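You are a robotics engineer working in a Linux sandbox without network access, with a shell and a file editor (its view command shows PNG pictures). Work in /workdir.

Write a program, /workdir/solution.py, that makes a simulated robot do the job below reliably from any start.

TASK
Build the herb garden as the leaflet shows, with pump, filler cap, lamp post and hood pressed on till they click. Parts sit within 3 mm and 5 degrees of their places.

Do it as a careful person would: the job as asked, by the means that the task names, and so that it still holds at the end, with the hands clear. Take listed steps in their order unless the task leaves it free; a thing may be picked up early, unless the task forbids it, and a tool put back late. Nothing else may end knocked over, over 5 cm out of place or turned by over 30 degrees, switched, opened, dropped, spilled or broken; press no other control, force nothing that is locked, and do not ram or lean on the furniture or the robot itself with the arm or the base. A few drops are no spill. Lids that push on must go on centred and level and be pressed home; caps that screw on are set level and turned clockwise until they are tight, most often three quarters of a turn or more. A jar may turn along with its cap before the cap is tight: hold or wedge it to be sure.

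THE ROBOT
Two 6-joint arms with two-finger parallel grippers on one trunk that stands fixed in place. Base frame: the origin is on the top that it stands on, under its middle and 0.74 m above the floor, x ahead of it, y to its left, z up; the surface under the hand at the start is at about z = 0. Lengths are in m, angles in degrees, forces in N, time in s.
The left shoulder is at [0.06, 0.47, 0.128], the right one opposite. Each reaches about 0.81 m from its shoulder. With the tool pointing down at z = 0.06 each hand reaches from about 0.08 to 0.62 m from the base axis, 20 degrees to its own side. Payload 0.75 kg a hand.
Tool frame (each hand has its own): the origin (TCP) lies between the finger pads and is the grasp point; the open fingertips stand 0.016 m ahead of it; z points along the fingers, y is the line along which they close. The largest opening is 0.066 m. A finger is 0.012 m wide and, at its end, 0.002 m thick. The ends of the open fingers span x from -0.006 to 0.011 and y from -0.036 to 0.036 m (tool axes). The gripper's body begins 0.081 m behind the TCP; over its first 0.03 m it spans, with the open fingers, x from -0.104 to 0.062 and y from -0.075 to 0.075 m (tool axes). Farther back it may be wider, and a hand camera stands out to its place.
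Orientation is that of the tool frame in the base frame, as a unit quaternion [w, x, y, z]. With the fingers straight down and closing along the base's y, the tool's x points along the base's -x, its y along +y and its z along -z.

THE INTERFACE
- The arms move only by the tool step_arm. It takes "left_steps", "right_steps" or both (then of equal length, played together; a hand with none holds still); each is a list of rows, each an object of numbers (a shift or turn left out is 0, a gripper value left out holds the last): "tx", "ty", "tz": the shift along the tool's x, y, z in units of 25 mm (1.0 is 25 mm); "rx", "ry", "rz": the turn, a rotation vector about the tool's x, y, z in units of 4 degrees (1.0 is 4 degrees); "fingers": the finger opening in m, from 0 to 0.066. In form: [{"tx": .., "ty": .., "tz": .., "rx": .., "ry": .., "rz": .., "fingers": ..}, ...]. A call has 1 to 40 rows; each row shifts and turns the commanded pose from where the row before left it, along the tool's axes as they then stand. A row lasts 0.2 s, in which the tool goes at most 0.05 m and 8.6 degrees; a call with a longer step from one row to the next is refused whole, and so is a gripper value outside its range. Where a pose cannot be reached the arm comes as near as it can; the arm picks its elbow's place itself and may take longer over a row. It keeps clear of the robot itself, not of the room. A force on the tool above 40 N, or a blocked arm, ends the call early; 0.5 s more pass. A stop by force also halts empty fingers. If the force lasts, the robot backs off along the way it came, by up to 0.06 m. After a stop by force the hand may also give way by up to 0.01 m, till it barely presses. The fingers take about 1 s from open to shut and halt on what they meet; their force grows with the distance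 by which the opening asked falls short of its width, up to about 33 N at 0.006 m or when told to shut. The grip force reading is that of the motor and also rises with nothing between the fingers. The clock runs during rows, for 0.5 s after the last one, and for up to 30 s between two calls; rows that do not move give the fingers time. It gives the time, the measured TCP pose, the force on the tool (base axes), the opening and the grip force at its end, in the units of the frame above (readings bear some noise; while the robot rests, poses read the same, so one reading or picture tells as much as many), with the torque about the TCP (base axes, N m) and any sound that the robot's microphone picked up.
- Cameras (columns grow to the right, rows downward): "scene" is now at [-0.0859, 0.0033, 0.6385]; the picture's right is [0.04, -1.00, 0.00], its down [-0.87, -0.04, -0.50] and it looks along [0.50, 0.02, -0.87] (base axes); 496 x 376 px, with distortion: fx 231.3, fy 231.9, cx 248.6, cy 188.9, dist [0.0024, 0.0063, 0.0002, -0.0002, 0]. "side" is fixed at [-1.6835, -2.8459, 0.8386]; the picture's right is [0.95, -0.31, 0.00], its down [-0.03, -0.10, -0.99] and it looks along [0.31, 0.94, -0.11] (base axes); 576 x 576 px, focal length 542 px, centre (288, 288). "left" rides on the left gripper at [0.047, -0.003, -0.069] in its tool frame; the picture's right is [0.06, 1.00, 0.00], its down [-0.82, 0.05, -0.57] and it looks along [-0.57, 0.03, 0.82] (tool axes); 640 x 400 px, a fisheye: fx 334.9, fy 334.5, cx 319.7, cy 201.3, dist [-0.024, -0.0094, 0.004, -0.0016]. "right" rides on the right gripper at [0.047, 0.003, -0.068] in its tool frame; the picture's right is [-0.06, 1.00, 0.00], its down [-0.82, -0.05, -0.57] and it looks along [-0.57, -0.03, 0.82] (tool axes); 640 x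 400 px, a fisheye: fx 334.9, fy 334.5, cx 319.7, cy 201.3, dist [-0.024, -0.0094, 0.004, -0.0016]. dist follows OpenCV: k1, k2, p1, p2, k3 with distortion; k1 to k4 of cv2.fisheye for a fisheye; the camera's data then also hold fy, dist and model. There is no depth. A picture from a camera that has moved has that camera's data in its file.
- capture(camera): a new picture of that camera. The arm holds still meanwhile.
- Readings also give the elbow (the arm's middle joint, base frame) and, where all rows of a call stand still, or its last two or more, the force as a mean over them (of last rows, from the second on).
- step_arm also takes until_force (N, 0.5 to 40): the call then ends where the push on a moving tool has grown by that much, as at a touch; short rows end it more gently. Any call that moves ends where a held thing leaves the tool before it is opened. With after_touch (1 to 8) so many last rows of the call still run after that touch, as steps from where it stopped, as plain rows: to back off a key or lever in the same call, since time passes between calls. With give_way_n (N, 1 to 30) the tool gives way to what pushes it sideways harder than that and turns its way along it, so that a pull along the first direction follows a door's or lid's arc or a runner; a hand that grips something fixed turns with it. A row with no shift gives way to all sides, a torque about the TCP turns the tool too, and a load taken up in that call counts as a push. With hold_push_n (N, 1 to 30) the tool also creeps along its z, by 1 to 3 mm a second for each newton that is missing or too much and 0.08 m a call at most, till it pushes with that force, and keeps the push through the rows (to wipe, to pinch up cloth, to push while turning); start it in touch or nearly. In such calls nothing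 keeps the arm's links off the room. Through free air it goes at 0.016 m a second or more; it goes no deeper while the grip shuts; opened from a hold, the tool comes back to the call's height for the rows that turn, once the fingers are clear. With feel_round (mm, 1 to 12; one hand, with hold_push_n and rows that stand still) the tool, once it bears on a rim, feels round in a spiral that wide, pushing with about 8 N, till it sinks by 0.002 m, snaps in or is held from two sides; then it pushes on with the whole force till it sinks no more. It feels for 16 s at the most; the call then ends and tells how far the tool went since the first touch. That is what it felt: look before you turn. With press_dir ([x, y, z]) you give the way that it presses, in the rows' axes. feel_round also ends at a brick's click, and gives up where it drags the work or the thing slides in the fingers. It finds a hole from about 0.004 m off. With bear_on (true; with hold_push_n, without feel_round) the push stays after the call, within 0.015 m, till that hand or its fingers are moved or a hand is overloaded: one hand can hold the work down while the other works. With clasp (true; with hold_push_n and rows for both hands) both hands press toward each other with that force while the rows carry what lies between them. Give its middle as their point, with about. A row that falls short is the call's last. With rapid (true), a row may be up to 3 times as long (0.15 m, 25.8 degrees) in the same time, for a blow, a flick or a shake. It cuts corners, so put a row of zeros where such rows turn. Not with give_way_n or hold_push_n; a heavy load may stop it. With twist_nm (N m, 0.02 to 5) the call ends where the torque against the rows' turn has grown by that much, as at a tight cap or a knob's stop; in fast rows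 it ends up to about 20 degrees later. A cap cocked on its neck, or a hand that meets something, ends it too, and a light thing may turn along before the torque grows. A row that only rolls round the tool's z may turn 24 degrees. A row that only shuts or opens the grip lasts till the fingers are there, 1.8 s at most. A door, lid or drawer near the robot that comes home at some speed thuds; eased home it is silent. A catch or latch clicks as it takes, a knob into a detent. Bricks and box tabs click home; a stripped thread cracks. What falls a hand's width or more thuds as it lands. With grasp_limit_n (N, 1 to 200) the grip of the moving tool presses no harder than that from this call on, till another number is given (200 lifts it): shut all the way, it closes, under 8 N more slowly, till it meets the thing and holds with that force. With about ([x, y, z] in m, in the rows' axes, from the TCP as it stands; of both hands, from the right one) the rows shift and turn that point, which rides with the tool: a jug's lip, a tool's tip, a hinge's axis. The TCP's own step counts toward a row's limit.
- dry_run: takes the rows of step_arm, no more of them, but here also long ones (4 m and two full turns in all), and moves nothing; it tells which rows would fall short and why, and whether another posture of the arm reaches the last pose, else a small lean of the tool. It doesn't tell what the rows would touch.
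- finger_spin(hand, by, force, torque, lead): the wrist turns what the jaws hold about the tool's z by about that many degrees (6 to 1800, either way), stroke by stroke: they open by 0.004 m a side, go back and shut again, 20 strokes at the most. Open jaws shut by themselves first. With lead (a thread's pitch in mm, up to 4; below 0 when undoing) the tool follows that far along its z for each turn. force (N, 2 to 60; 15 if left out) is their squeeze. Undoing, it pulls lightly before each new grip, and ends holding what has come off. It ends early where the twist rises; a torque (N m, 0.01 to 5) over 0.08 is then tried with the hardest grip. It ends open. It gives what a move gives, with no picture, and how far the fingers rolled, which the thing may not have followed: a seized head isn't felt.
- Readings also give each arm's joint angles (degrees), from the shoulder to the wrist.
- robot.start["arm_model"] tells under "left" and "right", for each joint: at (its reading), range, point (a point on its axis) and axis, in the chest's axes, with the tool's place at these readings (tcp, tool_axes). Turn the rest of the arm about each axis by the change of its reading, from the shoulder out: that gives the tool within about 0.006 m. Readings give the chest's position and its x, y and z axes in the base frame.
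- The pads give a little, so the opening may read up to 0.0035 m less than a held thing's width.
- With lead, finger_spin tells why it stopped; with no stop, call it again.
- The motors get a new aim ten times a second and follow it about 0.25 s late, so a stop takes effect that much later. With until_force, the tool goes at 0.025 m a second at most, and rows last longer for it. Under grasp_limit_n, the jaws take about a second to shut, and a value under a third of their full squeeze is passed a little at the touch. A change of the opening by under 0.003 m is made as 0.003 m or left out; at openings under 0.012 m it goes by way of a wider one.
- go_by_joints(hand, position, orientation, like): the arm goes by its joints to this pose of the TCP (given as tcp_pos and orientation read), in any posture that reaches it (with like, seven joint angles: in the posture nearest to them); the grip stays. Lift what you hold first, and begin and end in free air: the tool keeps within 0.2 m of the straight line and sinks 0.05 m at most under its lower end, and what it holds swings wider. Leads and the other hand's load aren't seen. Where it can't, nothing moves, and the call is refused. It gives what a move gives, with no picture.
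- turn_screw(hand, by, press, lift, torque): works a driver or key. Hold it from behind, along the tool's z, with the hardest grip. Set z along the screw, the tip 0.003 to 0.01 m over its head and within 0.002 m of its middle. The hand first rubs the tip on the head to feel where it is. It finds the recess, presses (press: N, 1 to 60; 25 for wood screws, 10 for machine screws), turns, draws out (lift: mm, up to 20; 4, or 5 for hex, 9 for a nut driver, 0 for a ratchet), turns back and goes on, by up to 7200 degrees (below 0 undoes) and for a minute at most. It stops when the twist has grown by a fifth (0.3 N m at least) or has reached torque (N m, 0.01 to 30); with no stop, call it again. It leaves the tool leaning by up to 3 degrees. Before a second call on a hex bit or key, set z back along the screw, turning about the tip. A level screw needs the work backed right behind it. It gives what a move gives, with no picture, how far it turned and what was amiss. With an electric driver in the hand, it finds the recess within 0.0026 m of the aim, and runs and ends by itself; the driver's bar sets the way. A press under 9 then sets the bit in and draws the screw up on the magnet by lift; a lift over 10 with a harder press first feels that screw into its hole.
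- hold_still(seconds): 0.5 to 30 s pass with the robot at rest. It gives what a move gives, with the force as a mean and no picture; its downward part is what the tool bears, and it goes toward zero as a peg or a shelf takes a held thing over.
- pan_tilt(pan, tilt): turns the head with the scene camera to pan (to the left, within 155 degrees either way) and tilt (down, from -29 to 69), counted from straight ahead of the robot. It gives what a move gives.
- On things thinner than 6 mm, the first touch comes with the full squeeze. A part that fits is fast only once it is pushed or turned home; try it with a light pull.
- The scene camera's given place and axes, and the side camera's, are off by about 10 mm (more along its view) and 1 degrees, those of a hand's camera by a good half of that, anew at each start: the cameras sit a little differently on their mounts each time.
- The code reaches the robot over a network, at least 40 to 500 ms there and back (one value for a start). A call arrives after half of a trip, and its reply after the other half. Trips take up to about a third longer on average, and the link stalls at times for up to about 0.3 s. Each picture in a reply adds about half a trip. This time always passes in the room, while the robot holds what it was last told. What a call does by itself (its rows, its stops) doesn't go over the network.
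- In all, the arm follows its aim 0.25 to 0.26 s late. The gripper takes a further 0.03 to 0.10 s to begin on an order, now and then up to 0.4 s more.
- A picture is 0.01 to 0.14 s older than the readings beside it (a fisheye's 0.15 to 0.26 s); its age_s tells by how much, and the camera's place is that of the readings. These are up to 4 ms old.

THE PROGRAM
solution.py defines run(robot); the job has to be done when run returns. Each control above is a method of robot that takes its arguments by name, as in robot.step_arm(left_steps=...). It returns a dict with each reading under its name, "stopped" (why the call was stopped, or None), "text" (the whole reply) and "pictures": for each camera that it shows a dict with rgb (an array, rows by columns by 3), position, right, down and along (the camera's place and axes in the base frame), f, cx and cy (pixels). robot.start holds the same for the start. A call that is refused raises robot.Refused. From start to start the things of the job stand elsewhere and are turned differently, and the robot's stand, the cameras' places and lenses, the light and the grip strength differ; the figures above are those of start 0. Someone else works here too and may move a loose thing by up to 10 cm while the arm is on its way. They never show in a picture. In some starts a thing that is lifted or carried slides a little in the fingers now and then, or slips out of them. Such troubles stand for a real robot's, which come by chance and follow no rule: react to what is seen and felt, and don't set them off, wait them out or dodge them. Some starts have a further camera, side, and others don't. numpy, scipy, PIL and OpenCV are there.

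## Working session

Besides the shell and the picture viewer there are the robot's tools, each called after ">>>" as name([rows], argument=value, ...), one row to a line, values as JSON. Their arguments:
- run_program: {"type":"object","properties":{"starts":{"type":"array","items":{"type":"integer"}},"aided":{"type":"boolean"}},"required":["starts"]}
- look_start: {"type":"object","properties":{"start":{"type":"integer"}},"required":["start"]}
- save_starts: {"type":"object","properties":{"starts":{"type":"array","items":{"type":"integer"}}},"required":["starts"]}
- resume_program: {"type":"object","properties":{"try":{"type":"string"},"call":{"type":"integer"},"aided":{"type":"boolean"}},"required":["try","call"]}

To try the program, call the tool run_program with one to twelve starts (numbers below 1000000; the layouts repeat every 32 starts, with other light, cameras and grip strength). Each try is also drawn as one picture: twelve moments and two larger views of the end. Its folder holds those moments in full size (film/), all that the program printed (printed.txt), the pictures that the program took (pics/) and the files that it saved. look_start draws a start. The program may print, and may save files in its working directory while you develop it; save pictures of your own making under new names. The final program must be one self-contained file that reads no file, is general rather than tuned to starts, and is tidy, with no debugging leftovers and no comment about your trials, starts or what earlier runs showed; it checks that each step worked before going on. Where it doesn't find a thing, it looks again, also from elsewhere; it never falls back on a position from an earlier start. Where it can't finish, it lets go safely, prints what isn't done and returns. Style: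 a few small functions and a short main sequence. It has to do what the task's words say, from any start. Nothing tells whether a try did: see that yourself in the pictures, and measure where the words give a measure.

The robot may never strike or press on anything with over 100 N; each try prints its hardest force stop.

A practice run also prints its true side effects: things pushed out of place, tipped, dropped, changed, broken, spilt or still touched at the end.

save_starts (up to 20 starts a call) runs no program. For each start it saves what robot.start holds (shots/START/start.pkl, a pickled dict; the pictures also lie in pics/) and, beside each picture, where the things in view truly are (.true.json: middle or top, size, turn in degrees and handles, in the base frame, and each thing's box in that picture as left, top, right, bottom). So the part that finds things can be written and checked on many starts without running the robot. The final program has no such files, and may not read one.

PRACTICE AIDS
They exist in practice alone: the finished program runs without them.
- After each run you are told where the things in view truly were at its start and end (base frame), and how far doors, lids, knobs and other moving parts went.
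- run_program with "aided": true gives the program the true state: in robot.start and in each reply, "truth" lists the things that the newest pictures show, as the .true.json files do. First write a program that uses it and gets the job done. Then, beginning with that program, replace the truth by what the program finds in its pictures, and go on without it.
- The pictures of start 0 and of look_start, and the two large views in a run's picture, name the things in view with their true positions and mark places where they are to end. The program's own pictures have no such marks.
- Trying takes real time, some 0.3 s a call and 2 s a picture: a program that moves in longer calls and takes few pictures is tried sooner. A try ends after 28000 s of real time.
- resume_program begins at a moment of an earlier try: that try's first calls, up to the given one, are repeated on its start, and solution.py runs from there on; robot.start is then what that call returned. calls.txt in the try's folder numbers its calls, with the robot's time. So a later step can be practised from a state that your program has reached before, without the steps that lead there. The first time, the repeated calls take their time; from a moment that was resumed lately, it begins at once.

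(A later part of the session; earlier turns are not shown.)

>>> run_program(starts=[101,114,121,113,96,97,98,99,102,103,105,108], aided=true)

```text
start 101: the program ran to its end; ended at 350 s after 154 calls; force stops 0; side effects: none; picture: runs/023_start101/film.png
truly, at the start (base frame, m): level float middle [0.411, 0.299, 0.06], turned -90.0 degrees; pot deck middle [0.44, -0.001, 0.033], turned -90.0 degrees; net pot middle [0.092, 0.207, 0.026], turned 137.0 degrees; seed plug middle [0.201, 0.401, 0.045], turned 155.0 degrees; seedling dome middle [0.223, -0.211, 0.036], turned -90.0 degrees; net pot middle [0.275, 0.41, 0.042], turned 127.0 degrees; seed plug middle [0.354, 0.421, 0.045], turned 132.0 degrees; seedling dome middle [0.305, -0.211, 0.036], turned -90.0 degrees; net pot middle [0.321, 0.219, 0.042], turned -90.0 degrees; seed plug middle [0.422, 0.241, 0.045], turned 22.0 degrees; seedling dome middle [0.399, -0.209, 0.036], turned 83.0 degrees; net pot middle [0.459, 0.323, 0.042], turned 88.0 degrees; seed plug middle [0.375, 0.358, 0.045], turned -123.0 degrees; seedling dome middle [0.469, -0.211, 0.036], turned -90.0 degrees; water pump middle [0.293, 0.302, 0.031], turned -177.0 degrees; filler cap middle [0.474, 0.259, 0.023], turned -90.0 degrees
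truly, at the end (base frame, m): level float middle [0.411, 0.299, 0.06], turned -90.0 degrees; pot deck middle [0.44, -0.001, 0.033], turned -90.0 degrees; net pot middle [0.092, 0.207, 0.026], turned 137.0 degrees; seed plug middle [0.201, 0.401, 0.045], turned 155.0 degrees; seedling dome middle [0.223, -0.211, 0.036], turned -90.0 degrees; net pot middle [0.275, 0.41, 0.042], turned 127.0 degrees; seed plug middle [0.354, 0.421, 0.045], turned 132.0 degrees; seedling dome middle [0.305, -0.211, 0.036], turned -90.0 degrees; net pot middle [0.321, 0.219, 0.042], turned -90.0 degrees; seed plug middle [0.422, 0.241, 0.045], turned 22.0 degrees; seedling dome middle [0.399, -0.209, 0.036], turned 83.0 degrees; net pot middle [0.459, 0.323, 0.042], turned 88.0 degrees; seed plug middle [0.375, 0.358, 0.045], turned -123.0 degrees; seedling dome middle [0.469, -0.211, 0.036], turned -90.0 degrees; water pump middle [0.293, 0.302, 0.031], turned -177.0 degrees; filler cap middle [0.474, 0.259, 0.023], turned -90.0 degrees

start 114: the program ran to its end; ended at 381 s after 194 calls; force stops 0; side effects: none; picture: runs/023_start114/film.png
truly, at the start (base frame, m): level float middle [0.411, 0.299, 0.06], turned -90.0 degrees; pot deck middle [0.44, -0.001, 0.033], turned -90.0 degrees; net pot middle [0.252, 0.201, 0.042], turned 78.0 degrees; seed plug middle [0.271, 0.375, 0.045], turned 140.0 degrees; seedling dome middle [0.223, -0.211, 0.036], turned -90.0 degrees; net pot middle [0.204, 0.283, 0.042], turned -103.0 degrees; seed plug middle [0.425, 0.347, 0.045], turned 116.0 degrees; seedling dome middle [0.32, -0.198, 0.036], turned 178.0 degrees; net pot middle [0.334, 0.229, 0.042], turned 10.0 degrees; seed plug middle [0.49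, 0.421, 0.045], turned 158.0 degrees; seedling dome middle [0.387, -0.211, 0.036], turned -90.0 degrees; net pot middle [0.298, 0.296, 0.042], turned -86.0 degrees; seed plug middle [0.372, 0.32, 0.045], turned -84.0 degrees; seedling dome middle [0.469, -0.211, 0.036], turned -90.0 degrees; water pump middle [0.327, 0.376, 0.031], turned -89.0 degrees; filler cap middle [0.49, 0.33, 0.023], turned 111.0 degrees
truly, at the end (base frame, m): level float middle [0.411, 0.299, 0.06], turned -90.0 degrees; pot deck middle [0.44, -0.001, 0.033], turned -90.0 degrees; net pot middle [0.252, 0.201, 0.042], turned 78.0 degrees; seed plug middle [0.271, 0.375, 0.045], turned 140.0 degrees; seedling dome middle [0.223, -0.211, 0.036], turned -90.0 degrees; net pot middle [0.204, 0.283, 0.042], turned -103.0 degrees; seed plug middle [0.425, 0.347, 0.045], turned 116.0 degrees; seedling dome middle [0.32, -0.198, 0.036], turned 178.0 degrees; net pot middle [0.334, 0.229, 0.042], turned 10.0 degrees; seed plug middle [0.49, 0.421, 0.045], turned 158.0 degrees; seedling dome middle [0.387, -0.211, 0.036], turned -90.0 degrees; net pot middle [0.298, 0.296, 0.042], turned -86.0 degrees; seed plug middle [0.372, 0.32, 0.045], turned -84.0 degrees; seedling dome middle [0.469, -0.211, 0.036], turned -90.0 degrees; water pump middle [0.327, 0.376, 0.031], turned -89.0 degrees; filler cap middle [0.49, 0.33, 0.023], turned 111.0 degrees

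start 121: the program ran to its end; ended at 370 s after 141 calls; force stops 0; side effects: none; picture: runs/023_start121/film.png
truly, at the start (base frame, m): level float middle [0.411, 0.299, 0.06], turned -90.0 degrees; pot deck middle [0.44, -0.001, 0.033], turned -90.0 degrees; net pot middle [0.257, 0.24, 0.042], turned -86.0 degrees; seed plug middle [0.429, 0.407, 0.045], turned 57.0 degrees; seedling dome middle [0.223, -0.211, 0.036], turned -90.0 degrees; net pot middle [0.216, 0.311, 0.042], turned -121.0 degrees; seed plug middle [0.367, 0.377, 0.045], turned 8.0 degrees; seedling dome middle [0.296, -0.204, 0.036], turned -70.0 degrees; net pot middle [0.321, 0.219, 0.042], turned -90.0 degrees; seed plug middle [0.492, 0.374, 0.045], turned 108.0 degrees; seedling dome middle [0.387, -0.211, 0.036], turned -90.0 degrees; net pot middle [0.49, 0.261, 0.042], turned 164.0 degrees; seed plug middle [0.37, 0.426, 0.045], turned 117.0 degrees; seedling dome middle [0.469, -0.211, 0.036], turned -90.0 degrees; water pump middle [0.304, 0.372, 0.031], turned 88.0 degrees; filler cap middle [0.399, 0.237, 0.023], turned -65.0 degrees
truly, at the end (base frame, m): level float middle [0.411, 0.299, 0.06], turned -90.0 degrees; pot deck middle [0.44, -0.001, 0.033], turned -90.0 degrees; net pot middle [0.257, 0.24, 0.042], turned -86.0 degrees; seed plug middle [0.429, 0.407, 0.045], turned 57.0 degrees; seedling dome middle [0.223, -0.211, 0.036], turned -90.0 degrees; net pot middle [0.216, 0.311, 0.042], turned -121.0 degrees; seed plug middle [0.367, 0.377, 0.045], turned 8.0 degrees; seedling dome middle [0.296, -0.204, 0.036], turned -70.0 degrees; net pot middle [0.321, 0.219, 0.042], turned -90.0 degrees; seed plug middle [0.492, 0.374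, 0.045], turned 108.0 degrees; seedling dome middle [0.387, -0.211, 0.036], turned -90.0 degrees; net pot middle [0.49, 0.261, 0.042], turned 164.0 degrees; seed plug middle [0.37, 0.426, 0.045], turned 117.0 degrees; seedling dome middle [0.469, -0.211, 0.036], turned -90.0 degrees; water pump middle [0.304, 0.372, 0.031], turned 88.0 degrees; filler cap middle [0.399, 0.237, 0.023], turned -65.0 degrees

start 113: the program ran to its end; ended at 375 s after 157 calls; force stops 0; side effects: none; picture: runs/023_start113/film.png
truly, at the start (base frame, m): level float middle [0.411, 0.299, 0.06], turned -90.0 degrees; pot deck middle [0.44, -0.001, 0.033], turned -90.0 degrees; net pot middle [0.159, 0.172, 0.02], turned 92.0 degrees; seed plug middle [0.302, 0.393, 0.045], turned 121.0 degrees; seedling dome middle [0.223, -0.211, 0.036], turned -90.0 degrees; net pot middle [0.091, 0.294, 0.026], turned 63.0 degrees; seed plug middle [0.307, 0.308, 0.045], turned 92.0 degrees; seedling dome middle [0.305, -0.211, 0.036], turned -90.0 degrees; net pot middle [0.339, 0.195, 0.042], turned 177.0 degrees; seed plug middle [0.425, 0.418, 0.045], turned 66.0 degrees; seedling dome middle [0.387, -0.211, 0.036], turned -90.0 degrees; net pot middle [0.487, 0.197, 0.042], turned 20.0 degrees; seed plug middle [0.54, 0.358, 0.013], turned -94.0 degrees; seedling dome middle [0.469, -0.211, 0.036], turned -90.0 degrees; water pump middle [0.44, 0.35, 0.031], turned 155.0 degrees; filler cap middle [0.474, 0.259, 0.023], turned -90.0 degrees
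truly, at the end (base frame, m): level float middle [0.411, 0.299, 0.06], turned -90.0 degrees; pot deck middle [0.44, -0.001, 0.033], turned -90.0 degrees; net pot middle [0.159, 0.172, 0.02], turned 92.0 degrees; seed plug middle [0.302, 0.393, 0.045], turned 121.0 degrees; seedling dome middle [0.223, -0.211, 0.036], turned -90.0 degrees; net pot middle [0.091, 0.294, 0.026], turned 63.0 degrees; seed plug middle [0.307, 0.308, 0.045], turned 92.0 degrees; seedling dome middle [0.305, -0.211, 0.036], turned -90.0 degrees; net pot middle [0.339, 0.195, 0.042], turned 177.0 degrees; seed plug middle [0.425, 0.418, 0.045], turned 66.0 degrees; seedling dome middle [0.387, -0.211, 0.036], turned -90.0 degrees; net pot middle [0.487, 0.197, 0.042], turned 20.0 degrees; seed plug middle [0.54, 0.358, 0.013], turned -94.0 degrees; seedling dome middle [0.469, -0.211, 0.036], turned -90.0 degrees; water pump middle [0.44, 0.35, 0.031], turned 155.0 degrees; filler cap middle [0.474, 0.259, 0.023], turned -90.0 degrees

start 96: the program ran to its end; ended at 351 s after 146 calls; force stops 0; side effects: none; picture: runs/023_start96/film.png
truly, at the start (base frame, m): level float middle [0.411, 0.299, 0.06], turned -90.0 degrees; pot deck middle [0.44, -0.001, 0.033], turned -90.0 degrees; net pot middle [0.236, 0.219, 0.042], turned -90.0 degrees; seed plug middle [0.242, 0.466, 0.013], turned 163.0 degrees; seedling dome middle [0.223, -0.211, 0.036], turned -90.0 degrees; net pot middle [0.094, 0.289, 0.026], turned 91.0 degrees; seed plug middle [0.192, 0.462, 0.013], turned 164.0 degrees; seedling dome middle [0.305, -0.211, 0.036], turned -90.0 degrees; net pot middle [0.295, 0.412, 0.042], turned -103.0 degrees; seed plug middle [0.379, 0.405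, 0.045], turned 23.0 degrees; seedling dome middle [0.387, -0.211, 0.036], turned -90.0 degrees; net pot middle [0.281, 0.334, 0.042], turned 30.0 degrees; seed plug middle [0.548, 0.386, 0.013], turned -91.0 degrees; seedling dome middle [0.469, -0.211, 0.036], turned -90.0 degrees; water pump middle [0.478, 0.315, 0.031], turned -88.0 degrees; filler cap middle [0.405, 0.243, 0.023], turned 123.0 degrees
truly, at the end (base frame, m): level float middle [0.411, 0.299, 0.06], turned -90.0 degrees; pot deck middle [0.44, -0.001, 0.033], turned -90.0 degrees; net pot middle [0.236, 0.219, 0.042], turned -90.0 degrees; seed plug middle [0.242, 0.466, 0.013], turned 163.0 degrees; seedling dome middle [0.223, -0.211, 0.036], turned -90.0 degrees; net pot middle [0.094, 0.289, 0.026], turned 91.0 degrees; seed plug middle [0.192, 0.462, 0.013], turned 164.0 degrees; seedling dome middle [0.305, -0.211, 0.036], turned -90.0 degrees; net pot middle [0.295, 0.412, 0.042], turned -103.0 degrees; seed plug middle [0.379, 0.405, 0.045], turned 23.0 degrees; seedling dome middle [0.387, -0.211, 0.036], turned -90.0 degrees; net pot middle [0.281, 0.334, 0.042], turned 30.0 degrees; seed plug middle [0.548, 0.386, 0.013], turned -91.0 degrees; seedling dome middle [0.469, -0.211, 0.036], turned -90.0 degrees; water pump middle [0.478, 0.315, 0.031], turned -88.0 degrees; filler cap middle [0.405, 0.243, 0.023], turned 123.0 degrees

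start 97: the program ran to its end; ended at 343 s after 143 calls; force stops 0; side effects: none; picture: runs/023_start97/film.png
truly, at the start (base frame, m): level float middle [0.411, 0.299, 0.06], turned -90.0 degrees; pot deck middle [0.44, -0.001, 0.033], turned -90.0 degrees; net pot middle [0.235, 0.201, 0.042], turned -134.0 degrees; seed plug middle [0.358, 0.403, 0.045], turned 4.0 degrees; seedling dome middle [0.223, -0.211, 0.036], turned -90.0 degrees; net pot middle [0.212, 0.333, 0.042], turned -58.0 degrees; seed plug middle [0.44, 0.362, 0.045], turned -102.0 degrees; seedling dome middle [0.305, -0.211, 0.036], turned -90.0 degrees; net pot middle [0.321, 0.219, 0.042], turned -90.0 degrees; seed plug middle [0.504, 0.388, 0.045], turned 65.0 degrees; seedling dome middle [0.387, -0.211, 0.036], turned -90.0 degrees; net pot middle [0.196, 0.42, 0.042], turned -38.0 degrees; seed plug middle [0.466, 0.27, 0.045], turned 167.0 degrees; seedling dome middle [0.469, -0.211, 0.036], turned -90.0 degrees; water pump middle [0.495, 0.334, 0.031], turned -114.0 degrees; filler cap middle [0.252, 0.438, 0.018], turned 153.0 degrees
truly, at the end (base frame, m): level float middle [0.411, 0.299, 0.06], turned -90.0 degrees; pot deck middle [0.44, -0.001, 0.033], turned -90.0 degrees; net pot middle [0.235, 0.201, 0.042], turned -135.0 degrees; seed plug middle [0.358, 0.403, 0.045], turned 3.0 degrees; seedling dome middle [0.223, -0.211, 0.036], turned -90.0 degrees; net pot middle [0.212, 0.333, 0.042], turned -59.0 degrees; seed plug middle [0.44, 0.362, 0.045], turned -103.0 degrees; seedling dome middle [0.305, -0.211, 0.036], turned -90.0 degrees; net pot middle [0.321, 0.219, 0.042], turned -90.0 degrees; seed plug middle [0.504, 0.388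, 0.045], turned 65.0 degrees; seedling dome middle [0.387, -0.211, 0.036], turned -90.0 degrees; net pot middle [0.196, 0.42, 0.042], turned -38.0 degrees; seed plug middle [0.466, 0.27, 0.045], turned 167.0 degrees; seedling dome middle [0.469, -0.211, 0.036], turned -90.0 degrees; water pump middle [0.495, 0.334, 0.031], turned -114.0 degrees; filler cap middle [0.252, 0.438, 0.018], turned 153.0 degrees

start 98: the program ran to its end; ended at 367 s after 146 calls; force stops 0; side effects: none; picture: runs/023_start98/film.png
truly, at the start (base frame, m): level float middle [0.411, 0.299, 0.06], turned -90.0 degrees; pot deck middle [0.44, -0.001, 0.033], turned -90.0 degrees; net pot middle [0.252, 0.229, 0.042], turned 5.0 degrees; seed plug middle [0.216, 0.409, 0.045], turned -136.0 degrees; seedling dome middle [0.191, -0.216, 0.036], turned 72.0 degrees; net pot middle [0.236, 0.299, 0.042], turned -90.0 degrees; seed plug middle [0.464, 0.326, 0.045], turned 149.0 degrees; seedling dome middle [0.305, -0.211, 0.036], turned -90.0 degrees; net pot middle [0.321, 0.219, 0.042], turned -90.0 degrees; seed plug middle [0.29, 0.382, 0.045], turned 57.0 degrees; seedling dome middle [0.387, -0.211, 0.036], turned -90.0 degrees; net pot middle [0.31, 0.295, 0.042], turned 85.0 degrees; seed plug middle [0.443, 0.409, 0.045], turned -93.0 degrees; seedling dome middle [0.469, -0.211, 0.036], turned -90.0 degrees; water pump middle [0.385, 0.222, 0.031], turned -172.0 degrees; filler cap middle [0.515, 0.268, 0.018], turned 139.0 degrees
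truly, at the end (base frame, m): level float middle [0.411, 0.299, 0.06], turned -90.0 degrees; pot deck middle [0.44, -0.001, 0.033], turned -90.0 degrees; net pot middle [0.252, 0.229, 0.042], turned 5.0 degrees; seed plug middle [0.216, 0.409, 0.045], turned -136.0 degrees; seedling dome middle [0.191, -0.216, 0.036], turned 72.0 degrees; net pot middle [0.236, 0.299, 0.042], turned -90.0 degrees; seed plug middle [0.464, 0.326, 0.045], turned 149.0 degrees; seedling dome middle [0.305, -0.211, 0.036], turned -90.0 degrees; net pot middle [0.321, 0.219, 0.042], turned -90.0 degrees; seed plug middle [0.29, 0.382, 0.045], turned 57.0 degrees; seedling dome middle [0.387, -0.211, 0.036], turned -90.0 degrees; net pot middle [0.31, 0.295, 0.042], turned 85.0 degrees; seed plug middle [0.443, 0.409, 0.045], turned -93.0 degrees; seedling dome middle [0.469, -0.211, 0.036], turned -90.0 degrees; water pump middle [0.385, 0.222, 0.031], turned -172.0 degrees; filler cap middle [0.515, 0.268, 0.018], turned 139.0 degrees

start 99: the program ran to its end; ended at 373 s after 169 calls; force stops 0; side effects: none; picture: runs/023_start99/film.png
truly, at the start (base frame, m): level float middle [0.411, 0.299, 0.06], turned -90.0 degrees; pot deck middle [0.44, -0.001, 0.033], turned -90.0 degrees; net pot middle [0.318, 0.215, 0.042], turned 84.0 degrees; seed plug middle [0.248, 0.309, 0.045], turned 120.0 degrees; seedling dome middle [0.223, -0.211, 0.036], turned -90.0 degrees; net pot middle [0.276, 0.455, 0.019], turned 179.0 degrees; seed plug middle [0.362, 0.319, 0.045], turned 142.0 degrees; seedling dome middle [0.305, -0.211, 0.036], turned -90.0 degrees; net pot middle [0.479, 0.198, 0.042], turned 86.0 degrees; seed plug middle [0.193, 0.369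, 0.045], turned 39.0 degrees; seedling dome middle [0.387, -0.211, 0.036], turned -90.0 degrees; net pot middle [0.5, 0.382, 0.042], turned 78.0 degrees; seed plug middle [0.441, 0.379, 0.045], turned -90.0 degrees; seedling dome middle [0.469, -0.211, 0.036], turned -90.0 degrees; water pump middle [0.423, 0.237, 0.031], turned 92.0 degrees; filler cap middle [0.367, 0.398, 0.023], turned 31.0 degrees
truly, at the end (base frame, m): level float middle [0.411, 0.299, 0.06], turned -90.0 degrees; pot deck middle [0.44, -0.001, 0.033], turned -90.0 degrees; net pot middle [0.318, 0.215, 0.042], turned 84.0 degrees; seed plug middle [0.248, 0.309, 0.045], turned 120.0 degrees; seedling dome middle [0.223, -0.211, 0.036], turned -90.0 degrees; net pot middle [0.276, 0.455, 0.019], turned 179.0 degrees; seed plug middle [0.362, 0.319, 0.045], turned 142.0 degrees; seedling dome middle [0.305, -0.211, 0.036], turned -90.0 degrees; net pot middle [0.479, 0.198, 0.042], turned 86.0 degrees; seed plug middle [0.193, 0.369, 0.045], turned 39.0 degrees; seedling dome middle [0.387, -0.211, 0.036], turned -90.0 degrees; net pot middle [0.5, 0.382, 0.042], turned 78.0 degrees; seed plug middle [0.441, 0.379, 0.045], turned -90.0 degrees; seedling dome middle [0.469, -0.211, 0.036], turned -90.0 degrees; water pump middle [0.423, 0.237, 0.031], turned 92.0 degrees; filler cap middle [0.367, 0.398, 0.023], turned 31.0 degrees

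start 102: the program ran to its end; ended at 364 s after 132 calls; force stops 0; side effects: none; picture: runs/023_start102/film.png
truly, at the start (base frame, m): level float middle [0.411, 0.299, 0.06], turned -90.0 degrees; pot deck middle [0.44, -0.001, 0.033], turned -90.0 degrees; net pot middle [0.236, 0.219, 0.042], turned -90.0 degrees; seed plug middle [0.19, 0.394, 0.045], turned -180.0 degrees; seedling dome middle [0.223, -0.211, 0.036], turned -90.0 degrees; net pot middle [0.303, 0.399, 0.042], turned -160.0 degrees; seed plug middle [0.146, 0.233, 0.013], turned -95.0 degrees; seedling dome middle [0.305, -0.211, 0.036], turned -90.0 degrees; net pot middle [0.318, 0.266, 0.042], turned 17.0 degrees; seed plug middle [0.363, 0.423, 0.045], turned -91.0 degrees; seedling dome middle [0.387, -0.211, 0.036], turned -90.0 degrees; net pot middle [0.604, 0.343, 0.026], turned -19.0 degrees; seed plug middle [0.379, 0.246, 0.045], turned -102.0 degrees; seedling dome middle [0.469, -0.211, 0.036], turned -90.0 degrees; water pump middle [0.467, 0.193, 0.031], turned 3.0 degrees; filler cap middle [0.436, 0.367, 0.023], turned -35.0 degrees
truly, at the end (base frame, m): level float middle [0.411, 0.299, 0.06], turned -90.0 degrees; pot deck middle [0.44, -0.001, 0.033], turned -90.0 degrees; net pot middle [0.236, 0.219, 0.042], turned -90.0 degrees; seed plug middle [0.19, 0.394, 0.045], turned -180.0 degrees; seedling dome middle [0.223, -0.211, 0.036], turned -90.0 degrees; net pot middle [0.303, 0.399, 0.042], turned -160.0 degrees; seed plug middle [0.146, 0.233, 0.013], turned -95.0 degrees; seedling dome middle [0.305, -0.211, 0.036], turned -90.0 degrees; net pot middle [0.318, 0.266, 0.042], turned 17.0 degrees; seed plug middle [0.363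, 0.423, 0.045], turned -91.0 degrees; seedling dome middle [0.387, -0.211, 0.036], turned -90.0 degrees; net pot middle [0.604, 0.343, 0.026], turned -19.0 degrees; seed plug middle [0.379, 0.246, 0.045], turned -102.0 degrees; seedling dome middle [0.469, -0.211, 0.036], turned -90.0 degrees; water pump middle [0.467, 0.193, 0.031], turned 3.0 degrees; filler cap middle [0.436, 0.367, 0.023], turned -35.0 degrees

start 103: the program ran to its end; ended at 338 s after 138 calls; force stops 0; side effects: none; picture: runs/023_start103/film.png
truly, at the start (base frame, m): level float middle [0.411, 0.349, 0.06], turned -90.0 degrees; pot deck middle [0.44, 0.049, 0.033], turned -90.0 degrees; net pot middle [0.159, 0.209, 0.019], turned 86.0 degrees; seed plug middle [0.272, 0.51, 0.013], turned 20.0 degrees; seedling dome middle [0.223, -0.161, 0.036], turned -90.0 degrees; net pot middle [0.466, 0.376, 0.042], turned 58.0 degrees; seed plug middle [0.191, 0.524, 0.013], turned 180.0 degrees; seedling dome middle [0.305, -0.161, 0.036], turned -90.0 degrees; net pot middle [0.256, 0.246, 0.042], turned 168.0 degrees; seed plug middle [0.33, 0.424, 0.045], turned -99.0 degrees; seedling dome middle [0.387, -0.161, 0.036], turned -90.0 degrees; net pot middle [0.272, 0.416, 0.042], turned 9.0 degrees; seed plug middle [0.381, 0.447, 0.045], turned 89.0 degrees; seedling dome middle [0.469, -0.161, 0.036], turned -90.0 degrees; water pump middle [0.348, 0.362, 0.031], turned 146.0 degrees; filler cap middle [0.406, 0.279, 0.023], turned 90.0 degrees
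truly, at the end (base frame, m): level float middle [0.411, 0.349, 0.06], turned -90.0 degrees; pot deck middle [0.44, 0.049, 0.033], turned -90.0 degrees; net pot middle [0.159, 0.209, 0.019], turned 86.0 degrees; seed plug middle [0.272, 0.51, 0.013], turned 20.0 degrees; seedling dome middle [0.223, -0.161, 0.036], turned -90.0 degrees; net pot middle [0.466, 0.376, 0.042], turned 58.0 degrees; seed plug middle [0.191, 0.524, 0.013], turned 180.0 degrees; seedling dome middle [0.305, -0.161, 0.036], turned -90.0 degrees; net pot middle [0.256, 0.246, 0.042], turned 168.0 degrees; seed plug middle [0.33, 0.424, 0.045], turned -99.0 degrees; seedling dome middle [0.387, -0.161, 0.036], turned -90.0 degrees; net pot middle [0.272, 0.416, 0.042], turned 9.0 degrees; seed plug middle [0.381, 0.447, 0.045], turned 89.0 degrees; seedling dome middle [0.469, -0.161, 0.036], turned -90.0 degrees; water pump middle [0.348, 0.362, 0.031], turned 146.0 degrees; filler cap middle [0.406, 0.279, 0.023], turned 90.0 degrees

start 105: the program ran to its end; ended at 372 s after 152 calls; force stops 0; side effects: none; picture: runs/023_start105/film.png
truly, at the start (base frame, m): level float middle [0.411, 0.299, 0.06], turned -90.0 degrees; pot deck middle [0.44, -0.001, 0.033], turned -90.0 degrees; net pot middle [0.199, 0.257, 0.042], turned 73.0 degrees; seed plug middle [0.19, 0.324, 0.045], turned 132.0 degrees; seedling dome middle [0.223, -0.211, 0.036], turned -90.0 degrees; net pot middle [0.273, 0.293, 0.042], turned 15.0 degrees; seed plug middle [0.484, 0.322, 0.045], turned 54.0 degrees; seedling dome middle [0.305, -0.211, 0.036], turned -90.0 degrees; net pot middle [0.391, 0.201, 0.042], turned 80.0 degrees; seed plug middle [0.336, 0.284, 0.045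], turned 148.0 degrees; seedling dome middle [0.387, -0.211, 0.036], turned -90.0 degrees; net pot middle [0.299, 0.361, 0.042], turned -84.0 degrees; seed plug middle [0.483, 0.412, 0.045], turned -57.0 degrees; seedling dome middle [0.469, -0.211, 0.036], turned -90.0 degrees; water pump middle [0.381, 0.367, 0.031], turned 151.0 degrees; filler cap middle [0.474, 0.259, 0.023], turned -90.0 degrees
truly, at the end (base frame, m): level float middle [0.411, 0.299, 0.06], turned -90.0 degrees; pot deck middle [0.44, -0.001, 0.033], turned -90.0 degrees; net pot middle [0.199, 0.257, 0.042], turned 73.0 degrees; seed plug middle [0.19, 0.324, 0.045], turned 132.0 degrees; seedling dome middle [0.223, -0.211, 0.036], turned -90.0 degrees; net pot middle [0.273, 0.293, 0.042], turned 15.0 degrees; seed plug middle [0.484, 0.322, 0.045], turned 54.0 degrees; seedling dome middle [0.305, -0.211, 0.036], turned -90.0 degrees; net pot middle [0.391, 0.201, 0.042], turned 80.0 degrees; seed plug middle [0.336, 0.284, 0.045], turned 148.0 degrees; seedling dome middle [0.387, -0.211, 0.036], turned -90.0 degrees; net pot middle [0.299, 0.361, 0.042], turned -84.0 degrees; seed plug middle [0.483, 0.412, 0.045], turned -57.0 degrees; seedling dome middle [0.469, -0.211, 0.036], turned -90.0 degrees; water pump middle [0.381, 0.367, 0.031], turned 151.0 degrees; filler cap middle [0.474, 0.259, 0.023], turned -90.0 degrees

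start 108: the program ran to its end; ended at 455 s after 194 calls; force stops 0; side effects: none; picture: runs/023_start108/film.png
truly, at the start (base frame, m): level float middle [0.411, 0.299, 0.06], turned -90.0 degrees; pot deck middle [0.44, -0.001, 0.033], turned -90.0 degrees; net pot middle [0.404, 0.243, 0.042], turned 114.0 degrees; seed plug middle [0.249, 0.418, 0.045], turned -42.0 degrees; seedling dome middle [0.223, -0.211, 0.036], turned -90.0 degrees; net pot middle [0.249, 0.263, 0.042], turned -5.0 degrees; seed plug middle [0.452, 0.373, 0.045], turned 151.0 degrees; seedling dome middle [0.305, -0.211, 0.036], turned -90.0 degrees; net pot middle [0.21, 0.335, 0.042], turned 36.0 degrees; seed plug middle [0.357, 0.422, 0.045], turned 125.0 degrees; seedling dome middle [0.387, -0.211, 0.036], turned -90.0 degrees; net pot middle [0.379, 0.354, 0.042], turned 96.0 degrees; seed plug middle [0.544, 0.411, 0.013], turned 98.0 degrees; seedling dome middle [0.469, -0.211, 0.036], turned -90.0 degrees; water pump middle [0.48, 0.19, 0.031], turned -172.0 degrees; filler cap middle [0.497, 0.29, 0.023], turned 139.0 degrees
truly, at the end (base frame, m): level float middle [0.411, 0.299, 0.06], turned -90.0 degrees; pot deck middle [0.44, -0.001, 0.033], turned -90.0 degrees; net pot middle [0.404, 0.243, 0.042], turned 114.0 degrees; seed plug middle [0.249, 0.418, 0.045], turned -42.0 degrees; seedling dome middle [0.223, -0.211, 0.036], turned -90.0 degrees; net pot middle [0.249, 0.263, 0.042], turned -5.0 degrees; seed plug middle [0.452, 0.373, 0.045], turned 151.0 degrees; seedling dome middle [0.305, -0.211, 0.036], turned -90.0 degrees; net pot middle [0.21, 0.335, 0.042], turned 35.0 degrees; seed plug middle [0.357, 0.422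, 0.045], turned 125.0 degrees; seedling dome middle [0.387, -0.211, 0.036], turned -90.0 degrees; net pot middle [0.379, 0.354, 0.042], turned 96.0 degrees; seed plug middle [0.544, 0.411, 0.013], turned 98.0 degrees; seedling dome middle [0.469, -0.211, 0.036], turned -90.0 degrees; water pump middle [0.48, 0.19, 0.031], turned -172.0 degrees; filler cap middle [0.497, 0.29, 0.023], turned 139.0 degrees
Trying again: the hood did not come along
Trying again: the hood did not come along
```

```bash
cd /workdir && grep -E "DONE|GAVE|Error|TROUBLE" runs/023_*/log.txt; for s in 101 114 108; do echo "--- $s"; awk '/===== hood/{f=1} f' runs/023_start$s/log.txt | cut -c1-170 | head -90; done
```

```text
runs/023_start101/log.txt: 153  345.0 DONE
runs/023_start102/log.txt: 131  357.9 DONE
runs/023_start103/log.txt: 137  333.2 DONE
runs/023_start105/log.txt: 151  365.6 DONE
runs/023_start108/log.txt: 106  277.2 TROUBLE the hood did not come along
runs/023_start108/log.txt: 133  332.2 TROUBLE the hood did not come along
runs/023_start108/log.txt: 193  449.8 DONE
runs/023_start113/log.txt: 156  369.6 DONE
runs/023_start114/log.txt: 193  375.9 DONE
runs/023_start121/log.txt: 140  364.1 DONE
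runs/023_start96/log.txt: 145  345.7 DONE
runs/023_start97/log.txt: 142  337.8 DONE
runs/023_start98/log.txt: 145  361.5 DONE
runs/023_start99/log.txt: 168  368.0 DONE
--- 101
  98  234.5 ===== hood 0 drop 0.0 from [ 275.31 -452.67   28.76] tilt 0.31 right 2.31 leans 25.94 25.98
  99  236.3 route 0.01 3
 103  256.5 post top 0.75 72 [-0.43  1.   -1.22 -0.   -0.   -0.14]
 107  268.4 see hood 0.91 281 [0.59 0.94 1.06]
 114  278.4 lower 10.89 [-0.85 -2.39 10.81] [0.5 1.4 2.5] None
 115  280.0 lower 0.0 [ 0.09 -1.46 -0.09] [0.  0.3 0.9] None
 117  282.7 gripped 49.7 50.0 [-0.36  0.35  1.44]
 121  296.6 load hood 0.96 211 [ 0.07  0.29 -0.35  1.22  0.44  0.33]
 124  301.3 above [ 0.3  -0.36 18.22]
 125  301.3 load hood 0.93 211 [-0.01  0.01 -0.05  0.01 -0.08 -0.01]
 131  309.1 above [ 0.81 -0.24 15.89]
 132  310.7 lower 5.95 [-0.46 -0.65  6.77] [2.2 4.9 1.5] None
 133  312.4 lower 0.0 [-0.66 -0.62 -1.58] [2.4 4.6 2.4] None
 134  312.4 load hood 0.94 211 [ 0.01 -0.01  0.01 -0.04  0.03  0.  ]
 134  312.4 entered -1.77
 135  313.9 lower 0.0 [-0.48 -0.49  1.6 ] [2.3 3.6 2.4] None
 138  317.6 see hood 0.9 284 [-0.95 -0.84 -2.2 ]
 138  317.6 off seat hood 1.26 1.83 1.59 False
 141  327.0 see hood 0.79 194 [ 0.34 -3.74  2.22]
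 146  335.7 lower 0.0 [-1.19 -0.66  0.41] [4.  5.3 2.2] None
 147  337.0 press 6.8 [-0.31 -2.08 -1.08] [-0.4 -0.7  7. ] None 0
 148  338.2 press 13.6 [-0.49 -2.03 -1.5 ] [ 1.7  0.8 18.4] None 0
 149  339.5    >> step_arm {} heard: snap
 149  339.5 press 20.4 [ 0.52 -2.27 -2.17] [ 0.  -1.4 21.8] None 1
 153  345.0 see hood 0.75 213 [ 0.03 -0.42 -0.87]
 153  345.0 off seat hood 5.03 3.18 2.41 True
 153  345.0 CHECKPOINT s1
 153  345.0 DONE
 154  350.1 cpu 49
--- 114
 134  268.1 ===== hood 0 drop 0.0 from [ 415.07 -451.6    28.83] tilt 0.42 right 3.23 leans 26.38 26.03
 135  269.7 route 0.01 3
 139  290.9 post top 0.67 72 [-0.86  1.04 -0.79 -0.   -0.   -0.16]
 142  298.2 see hood 0.9 259 [0.05 0.89 0.85]
 147  305.9 lower 16.05 [-1.48  0.88 15.35] [ 0.5 -0.3  1.2] None
 148  307.7 lower 8.02 [-0.46 -0.69  6.1 ] [ 0.1 -0.2  1.7] None
 149  309.3 lower 0.0 [ 0.43 -0.27 -0.58] [-0.3 -1.   4.8] None
 150  310.7 gripped 49.6 50.0 [-0.1   1.05 -1.21]
 153  319.4 load hood 0.9 205 [ 0.37  0.04  1.63 -0.49 -4.33 -0.1 ]
 156  324.2 above [ 0.34 -1.28 16.32]
 157  324.2 load hood 0.91 205 [-0.    0.03 -0.06  0.   -0.09 -0.05]
 163  331.6 above [ 0.63 -0.5  15.86]
 164  333.1 lower 5.93 [-0.35  0.99  9.21] [2.5 3.9 2.8] None
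 165  334.7 lower 0.0 [-0.82 -0.09  7.74] [2.3 3.2 5.8] None
 167  336.6 load hood 0.91 205 [ 0.11  0.05 -0.07  0.04 -0.22 -0.05]
 169  339.6 above [ 0.15 -0.32 17.18]
 170  339.6 load hood 0.91 205 [-0.04 -0.02  0.04 -0.05  0.05 -0.  ]
 173  343.3 above [ 0.34  0.12 15.72]
 174  344.9 lower 5.86 [0.9  0.33 8.21] [2.7 3.1 1.9] None
 175  346.5 lower 0.0 [ 0.19 -0.09  2.11] [2.2 3.2 0.7] None
 176  346.5 load hood 0.91 205 [-0.05 -0.04  0.08 -0.05  0.15  0.05]
 176  346.5 entered 2.26
 177  348.4 lower 0.0 [-0.23 -0.4   0.46] [2.5 3.9 1.5] None
 180  352.0 see hood 0.9 272 [-0.78 -0.54 -2.58]
 180  352.0 off seat hood 0.97 1.43 1.83 False
 183  361.0 see hood 0.75 233 [ 0.68 -3.11  1.66]
 186  366.9 lower 0.0 [-0.19  0.16  1.88] [3.8 4.5 3.5] None
 187  368.1 press 6.8 [0.05 0.12 1.32] [-0.1  1.2 12.8] None 0
 188  369.3 press 13.6 [-0.04  0.01  0.78] [ 2.5  2.9 20.8] None 0
 189  370.5    >> step_arm {} heard: snap
 189  370.5 press 20.4 [ 0.49 -0.45 -0.25] [ 3.3  5.5 27.3] None 1
 193  375.9 see hood 0.77 238 [ 0.32  0.24 -1.21]
 193  375.9 off seat hood 3.43 1.87 0.81 True
 193  375.9 CHECKPOINT s1
 193  375.9 DONE
 194  380.9 cpu 54
--- 108
  91  234.1 ===== hood 0 drop 0.0 from [ 405.87 -403.62   35.52] tilt 15.55 right 2.01 leans 27.35 25.95
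  92  236.1 route 0.01 3
  96  256.5 post top 0.83 72 [-0.23  0.73 -1.06 -0.   -0.   -0.19]
  99  264.9 see hood 0.87 268 [-0.79  0.53  0.31]
 101  269.1 lower 10.73 [ 0.48  0.24 11.06] [0.5 0.2 1.9] None
 102  270.8 lower 0.0 [1.49 0.45 0.09] [0.4 0.  0.7] None
 105  275.1 gripped 49.8 50.0 [-1.15  0.91 -1.64]
 106  277.2    >> step_arm {} stopped in row 8 (right hand): the held thing left the tool; the commanded pose is now the measured one
 106  277.2 TROUBLE the hood did not come along
 122  305.4 garden tank 0.61 445 [-0.06 -0.66 -0.44 -0.03  0.01 -0.15]
 122  305.4 stock hood [ 404.75 -402.51   76.56] 5 0.2 2015 [ 1.7  -0.73  0.52]
 122  305.4 look_for hood 6 ['float']
 122  305.4 ===== hood 0 drop 0.0 from [ 405.42 -387.48   29.94] tilt 0.42 right 2.02 leans 26.06 25.93
 124  312.7 post top 0.81 72 [-0.08  0.74 -1.11 -0.   -0.   -0.14]
 127  320.8 see hood 0.84 252 [-0.68  0.21 -0.69]
 130  326.3 lower 11.54 [ 1.62 -0.62 10.93] [0.4 0.7 1.3] None
 131  328.1 lower 0.0 [-0.49 -0.8  -0.32] [ 0.9 -0.1  1.6] None
 132  329.8 gripped 49.6 50.0 [-1.28 -0.28 -1.78]
 133  332.2    >> step_arm {} stopped in row 8 (right hand): the held thing left the tool; the commanded pose is now the measured one
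 133  332.2 TROUBLE the hood did not come along
 149  360.3 garden tank 0.54 421 [ 0.3   0.13 -0.32 -0.05  0.02 -0.16]
 149  360.3 stock hood [ 404.81 -387.7    71.59] 5 0.21 1896 [ 0.78 -0.28 -1.07]
 149  360.3 look_for hood 6 ['float']
 149  360.3 ===== hood 0 drop 0.0 from [ 407.01 -383.62   29.72] tilt 0.17 right 2.08 leans 26.08 25.88
 151  366.8 post top 0.93 72 [-0.45 -0.07 -0.36  0.   -0.    0.2 ]
 154  374.7 see hood 0.83 266 [-0.41  0.04 -0.43]
 156  378.8 lower 10.4 [ 0.92  0.56 10.97] [0.9 0.7 0.7] None
 157  380.6 lower 0.0 [ 0.33 -0.15  0.3 ] [0.9 0.2 1.5] None
 158  382.4 gripped 49.6 50.0 [ 0.26 -0.37 -0.39]
 161  393.6 load hood 0.93 188 [ 0.47  0.33 -0.17  0.66  0.36  0.72]
 164  399.1 above [ 0.51  0.34 17.04]
 165  399.1 load hood 0.94 188 [-0.09 -0.01  0.02 -0.07  0.08 -0.02]
 167  402.2 above [ 0.59 -0.03 16.6 ]
 168  403.9 lower 6.3 [-0.71 -0.52  8.66] [3.1 3.2 1.7] None
 169  405.7 lower 0.0 [-0.32 -1.56 -0.14] [2.4 4.7 1.9] None
 170  405.7 load hood 0.91 188 [ 0.05  0.01 -0.04  0.01 -0.12 -0.03]
 170  405.7 entered -0.05
 171  407.9 lower 0.0 [ 0.79 -1.4   1.8 ] [0.8 2.6 2.8] None
 174  411.7 see hood 0.89 278 [-0.95 -1.33 -0.08]
 174  411.7 off seat hood 1.62 3.91 1.85 False
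 178  424.7 see hood 0.8 166 [-0.08  0.51  2.4 ]
 186  438.7 lower 0.0 [ 0.35 -1.13  1.9 ] [ 4.5 -2.9  2.7] None
 187  440.1 press 6.8 [ 0.46 -0.58  1.33] [-1.4 -0.3  8.8] None 0
 188  441.5 press 13.6 [ 0.57 -0.32  1.4 ] [ 0.5 -2.1 18.3] None 0
 189  442.8    >> step_arm {} heard: snap
 189  442.8 press 20.4 [ 0.48 -0.32  0.67] [ 0.9 -3.9 19.7] None 1
 193  449.8 see hood 0.77 168 [ 0.41  0.23 -1.38]
 193  449.8 off seat hood 0.84 4.93 0.6 True
 193  449.8 CHECKPOINT s1
 193  449.8 DONE
 194  455.0 cpu 58
```

```bash
cd /workdir && python dev/ends.py 4 '023_*'; cat dev/ends.py
```

```text
import sys,glob,cv2,numpy as np
ims=[]
for r in sys.argv[2:]:
    for d in sorted(glob.glob('/workdir/runs/'+r)):
        f=sorted(glob.glob(d+'/film/*'))
        im=cv2.imread(d+'/film.png'); h=im.shape[0]; f=[x for x in f if 'scene' in x] or f
        im=cv2.imread(f[-1]); im=im[20:330,40:460]; cv2.putText(im,d.split('/')[-1],(5,18),0,0.55,(0,255,255),2); ims.append(im)
c=int(sys.argv[1])
while len(ims)%c: ims.append(ims[0]*0)
cv2.imwrite('/workdir/tmp/b.png',np.vstack([np.hstack(ims[i:i+c]) for i in range(0,len(ims),c)]))
```

View /workdir/tmp/b.png

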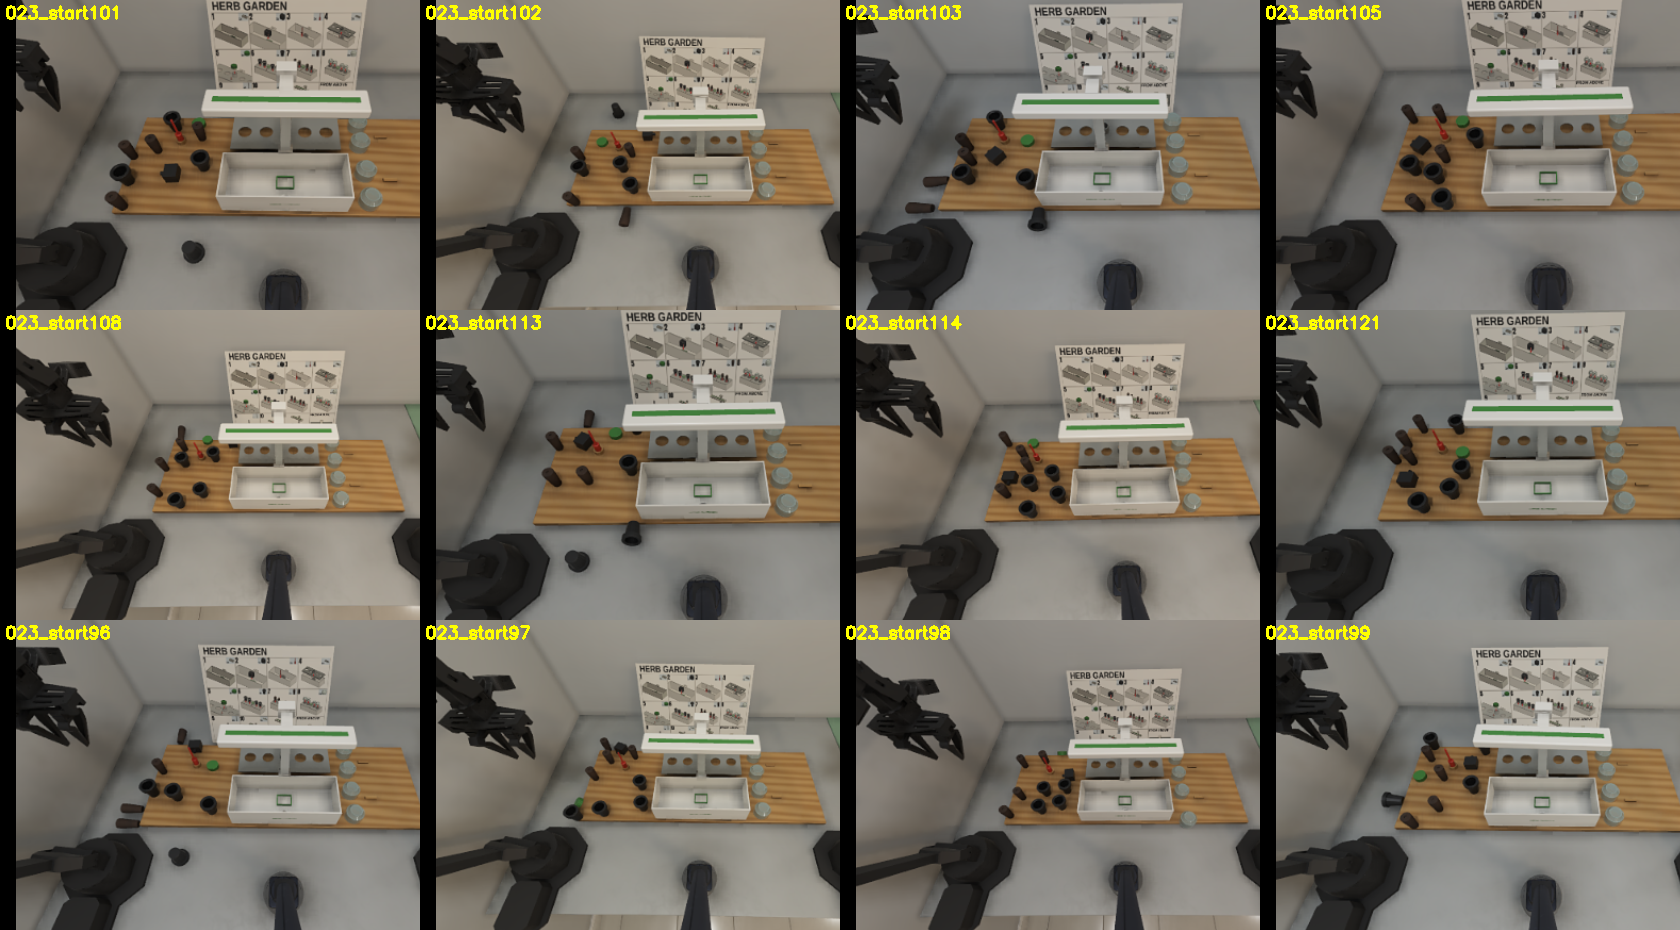

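```bash
cd /workdir && for d in runs/023_*; do echo "$d: nudges $(awk '/===== hood/{f=1} f' $d/log.txt | grep -c ' above') ; $(awk '/===== hood/{f=1} f' $d/log.txt | grep -E 'snap|entered|off seat' | cut -c12-70 | tr '\n' '|')"; done; grep -c "heard: snap" runs/023_*/log.txt
```

```text
runs/023_start101: nudges 2 ;  entered -1.77| off seat hood 1.26 1.83 1.59 False|    >> step_arm {} heard: snap| off seat hood 5.03 3.18 2.41 True|
runs/023_start102: nudges 2 ;  entered 2.19| off seat hood 1.3 2.21 1.68 False|    >> step_arm {} heard: snap| off seat hood 1.0 3.87 0.73 True|
runs/023_start103: nudges 2 ;  entered 1.8| off seat hood 0.99 1.31 1.91 False|    >> step_arm {} heard: snap| off seat hood 1.36 2.49 1.58 True|
runs/023_start105: nudges 4 ;  entered 0.34| off seat hood 1.4 2.22 1.81 False|    >> step_arm {} heard: snap| off seat hood 1.61 4.88 3.98 True|
runs/023_start108: nudges 2 ;  entered -0.05| off seat hood 1.62 3.91 1.85 False|    >> step_arm {} heard: snap| off seat hood 0.84 4.93 0.6 True|
runs/023_start113: nudges 2 ;  entered 0.67| off seat hood 0.72 1.94 1.95 False|    >> step_arm {} heard: snap| off seat hood 3.61 2.34 0.74 True|
runs/023_start114: nudges 4 ;  entered 2.26| off seat hood 0.97 1.43 1.83 False|    >> step_arm {} heard: snap| off seat hood 3.43 1.87 0.81 True|
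runs/023_start121: nudges 2 ;  entered 1.16| off seat hood 1.1 1.41 1.87 False|    >> step_arm {} heard: snap| off seat hood 0.72 2.85 1.03 True|
runs/023_start96: nudges 2 ;  entered 1.68| off seat hood 0.97 1.6 1.92 False|    >> step_arm {} heard: snap| off seat hood 0.25 2.03 1.17 True|
runs/023_start97: nudges 2 ;  entered -3.05| off seat hood 1.0 1.5 1.8 False|    >> step_arm {} heard: snap| off seat hood 0.87 2.6 1.63 True|
runs/023_start98: nudges 2 ;  entered -0.68| off seat hood 0.62 1.75 1.61 False|    >> step_arm {} heard: snap| off seat hood 4.8 3.28 2.12 True|
runs/023_start99: nudges 4 ;  entered 1.52| off seat hood 1.18 3.25 7.0 False| entered 4.19| off seat hood 0.45 2.16 1.73 False|    >> step_arm {} heard: snap| off seat hood 2.94 3.59 2.42 True|
runs/023_start101/log.txt:2
runs/023_start102/log.txt:2
runs/023_start103/log.txt:2
runs/023_start105/log.txt:2
runs/023_start108/log.txt:2
runs/023_start113/log.txt:2
runs/023_start114/log.txt:2
runs/023_start121/log.txt:2
runs/023_start96/log.txt:2
runs/023_start97/log.txt:2
runs/023_start98/log.txt:2
runs/023_start99/log.txt:2
```

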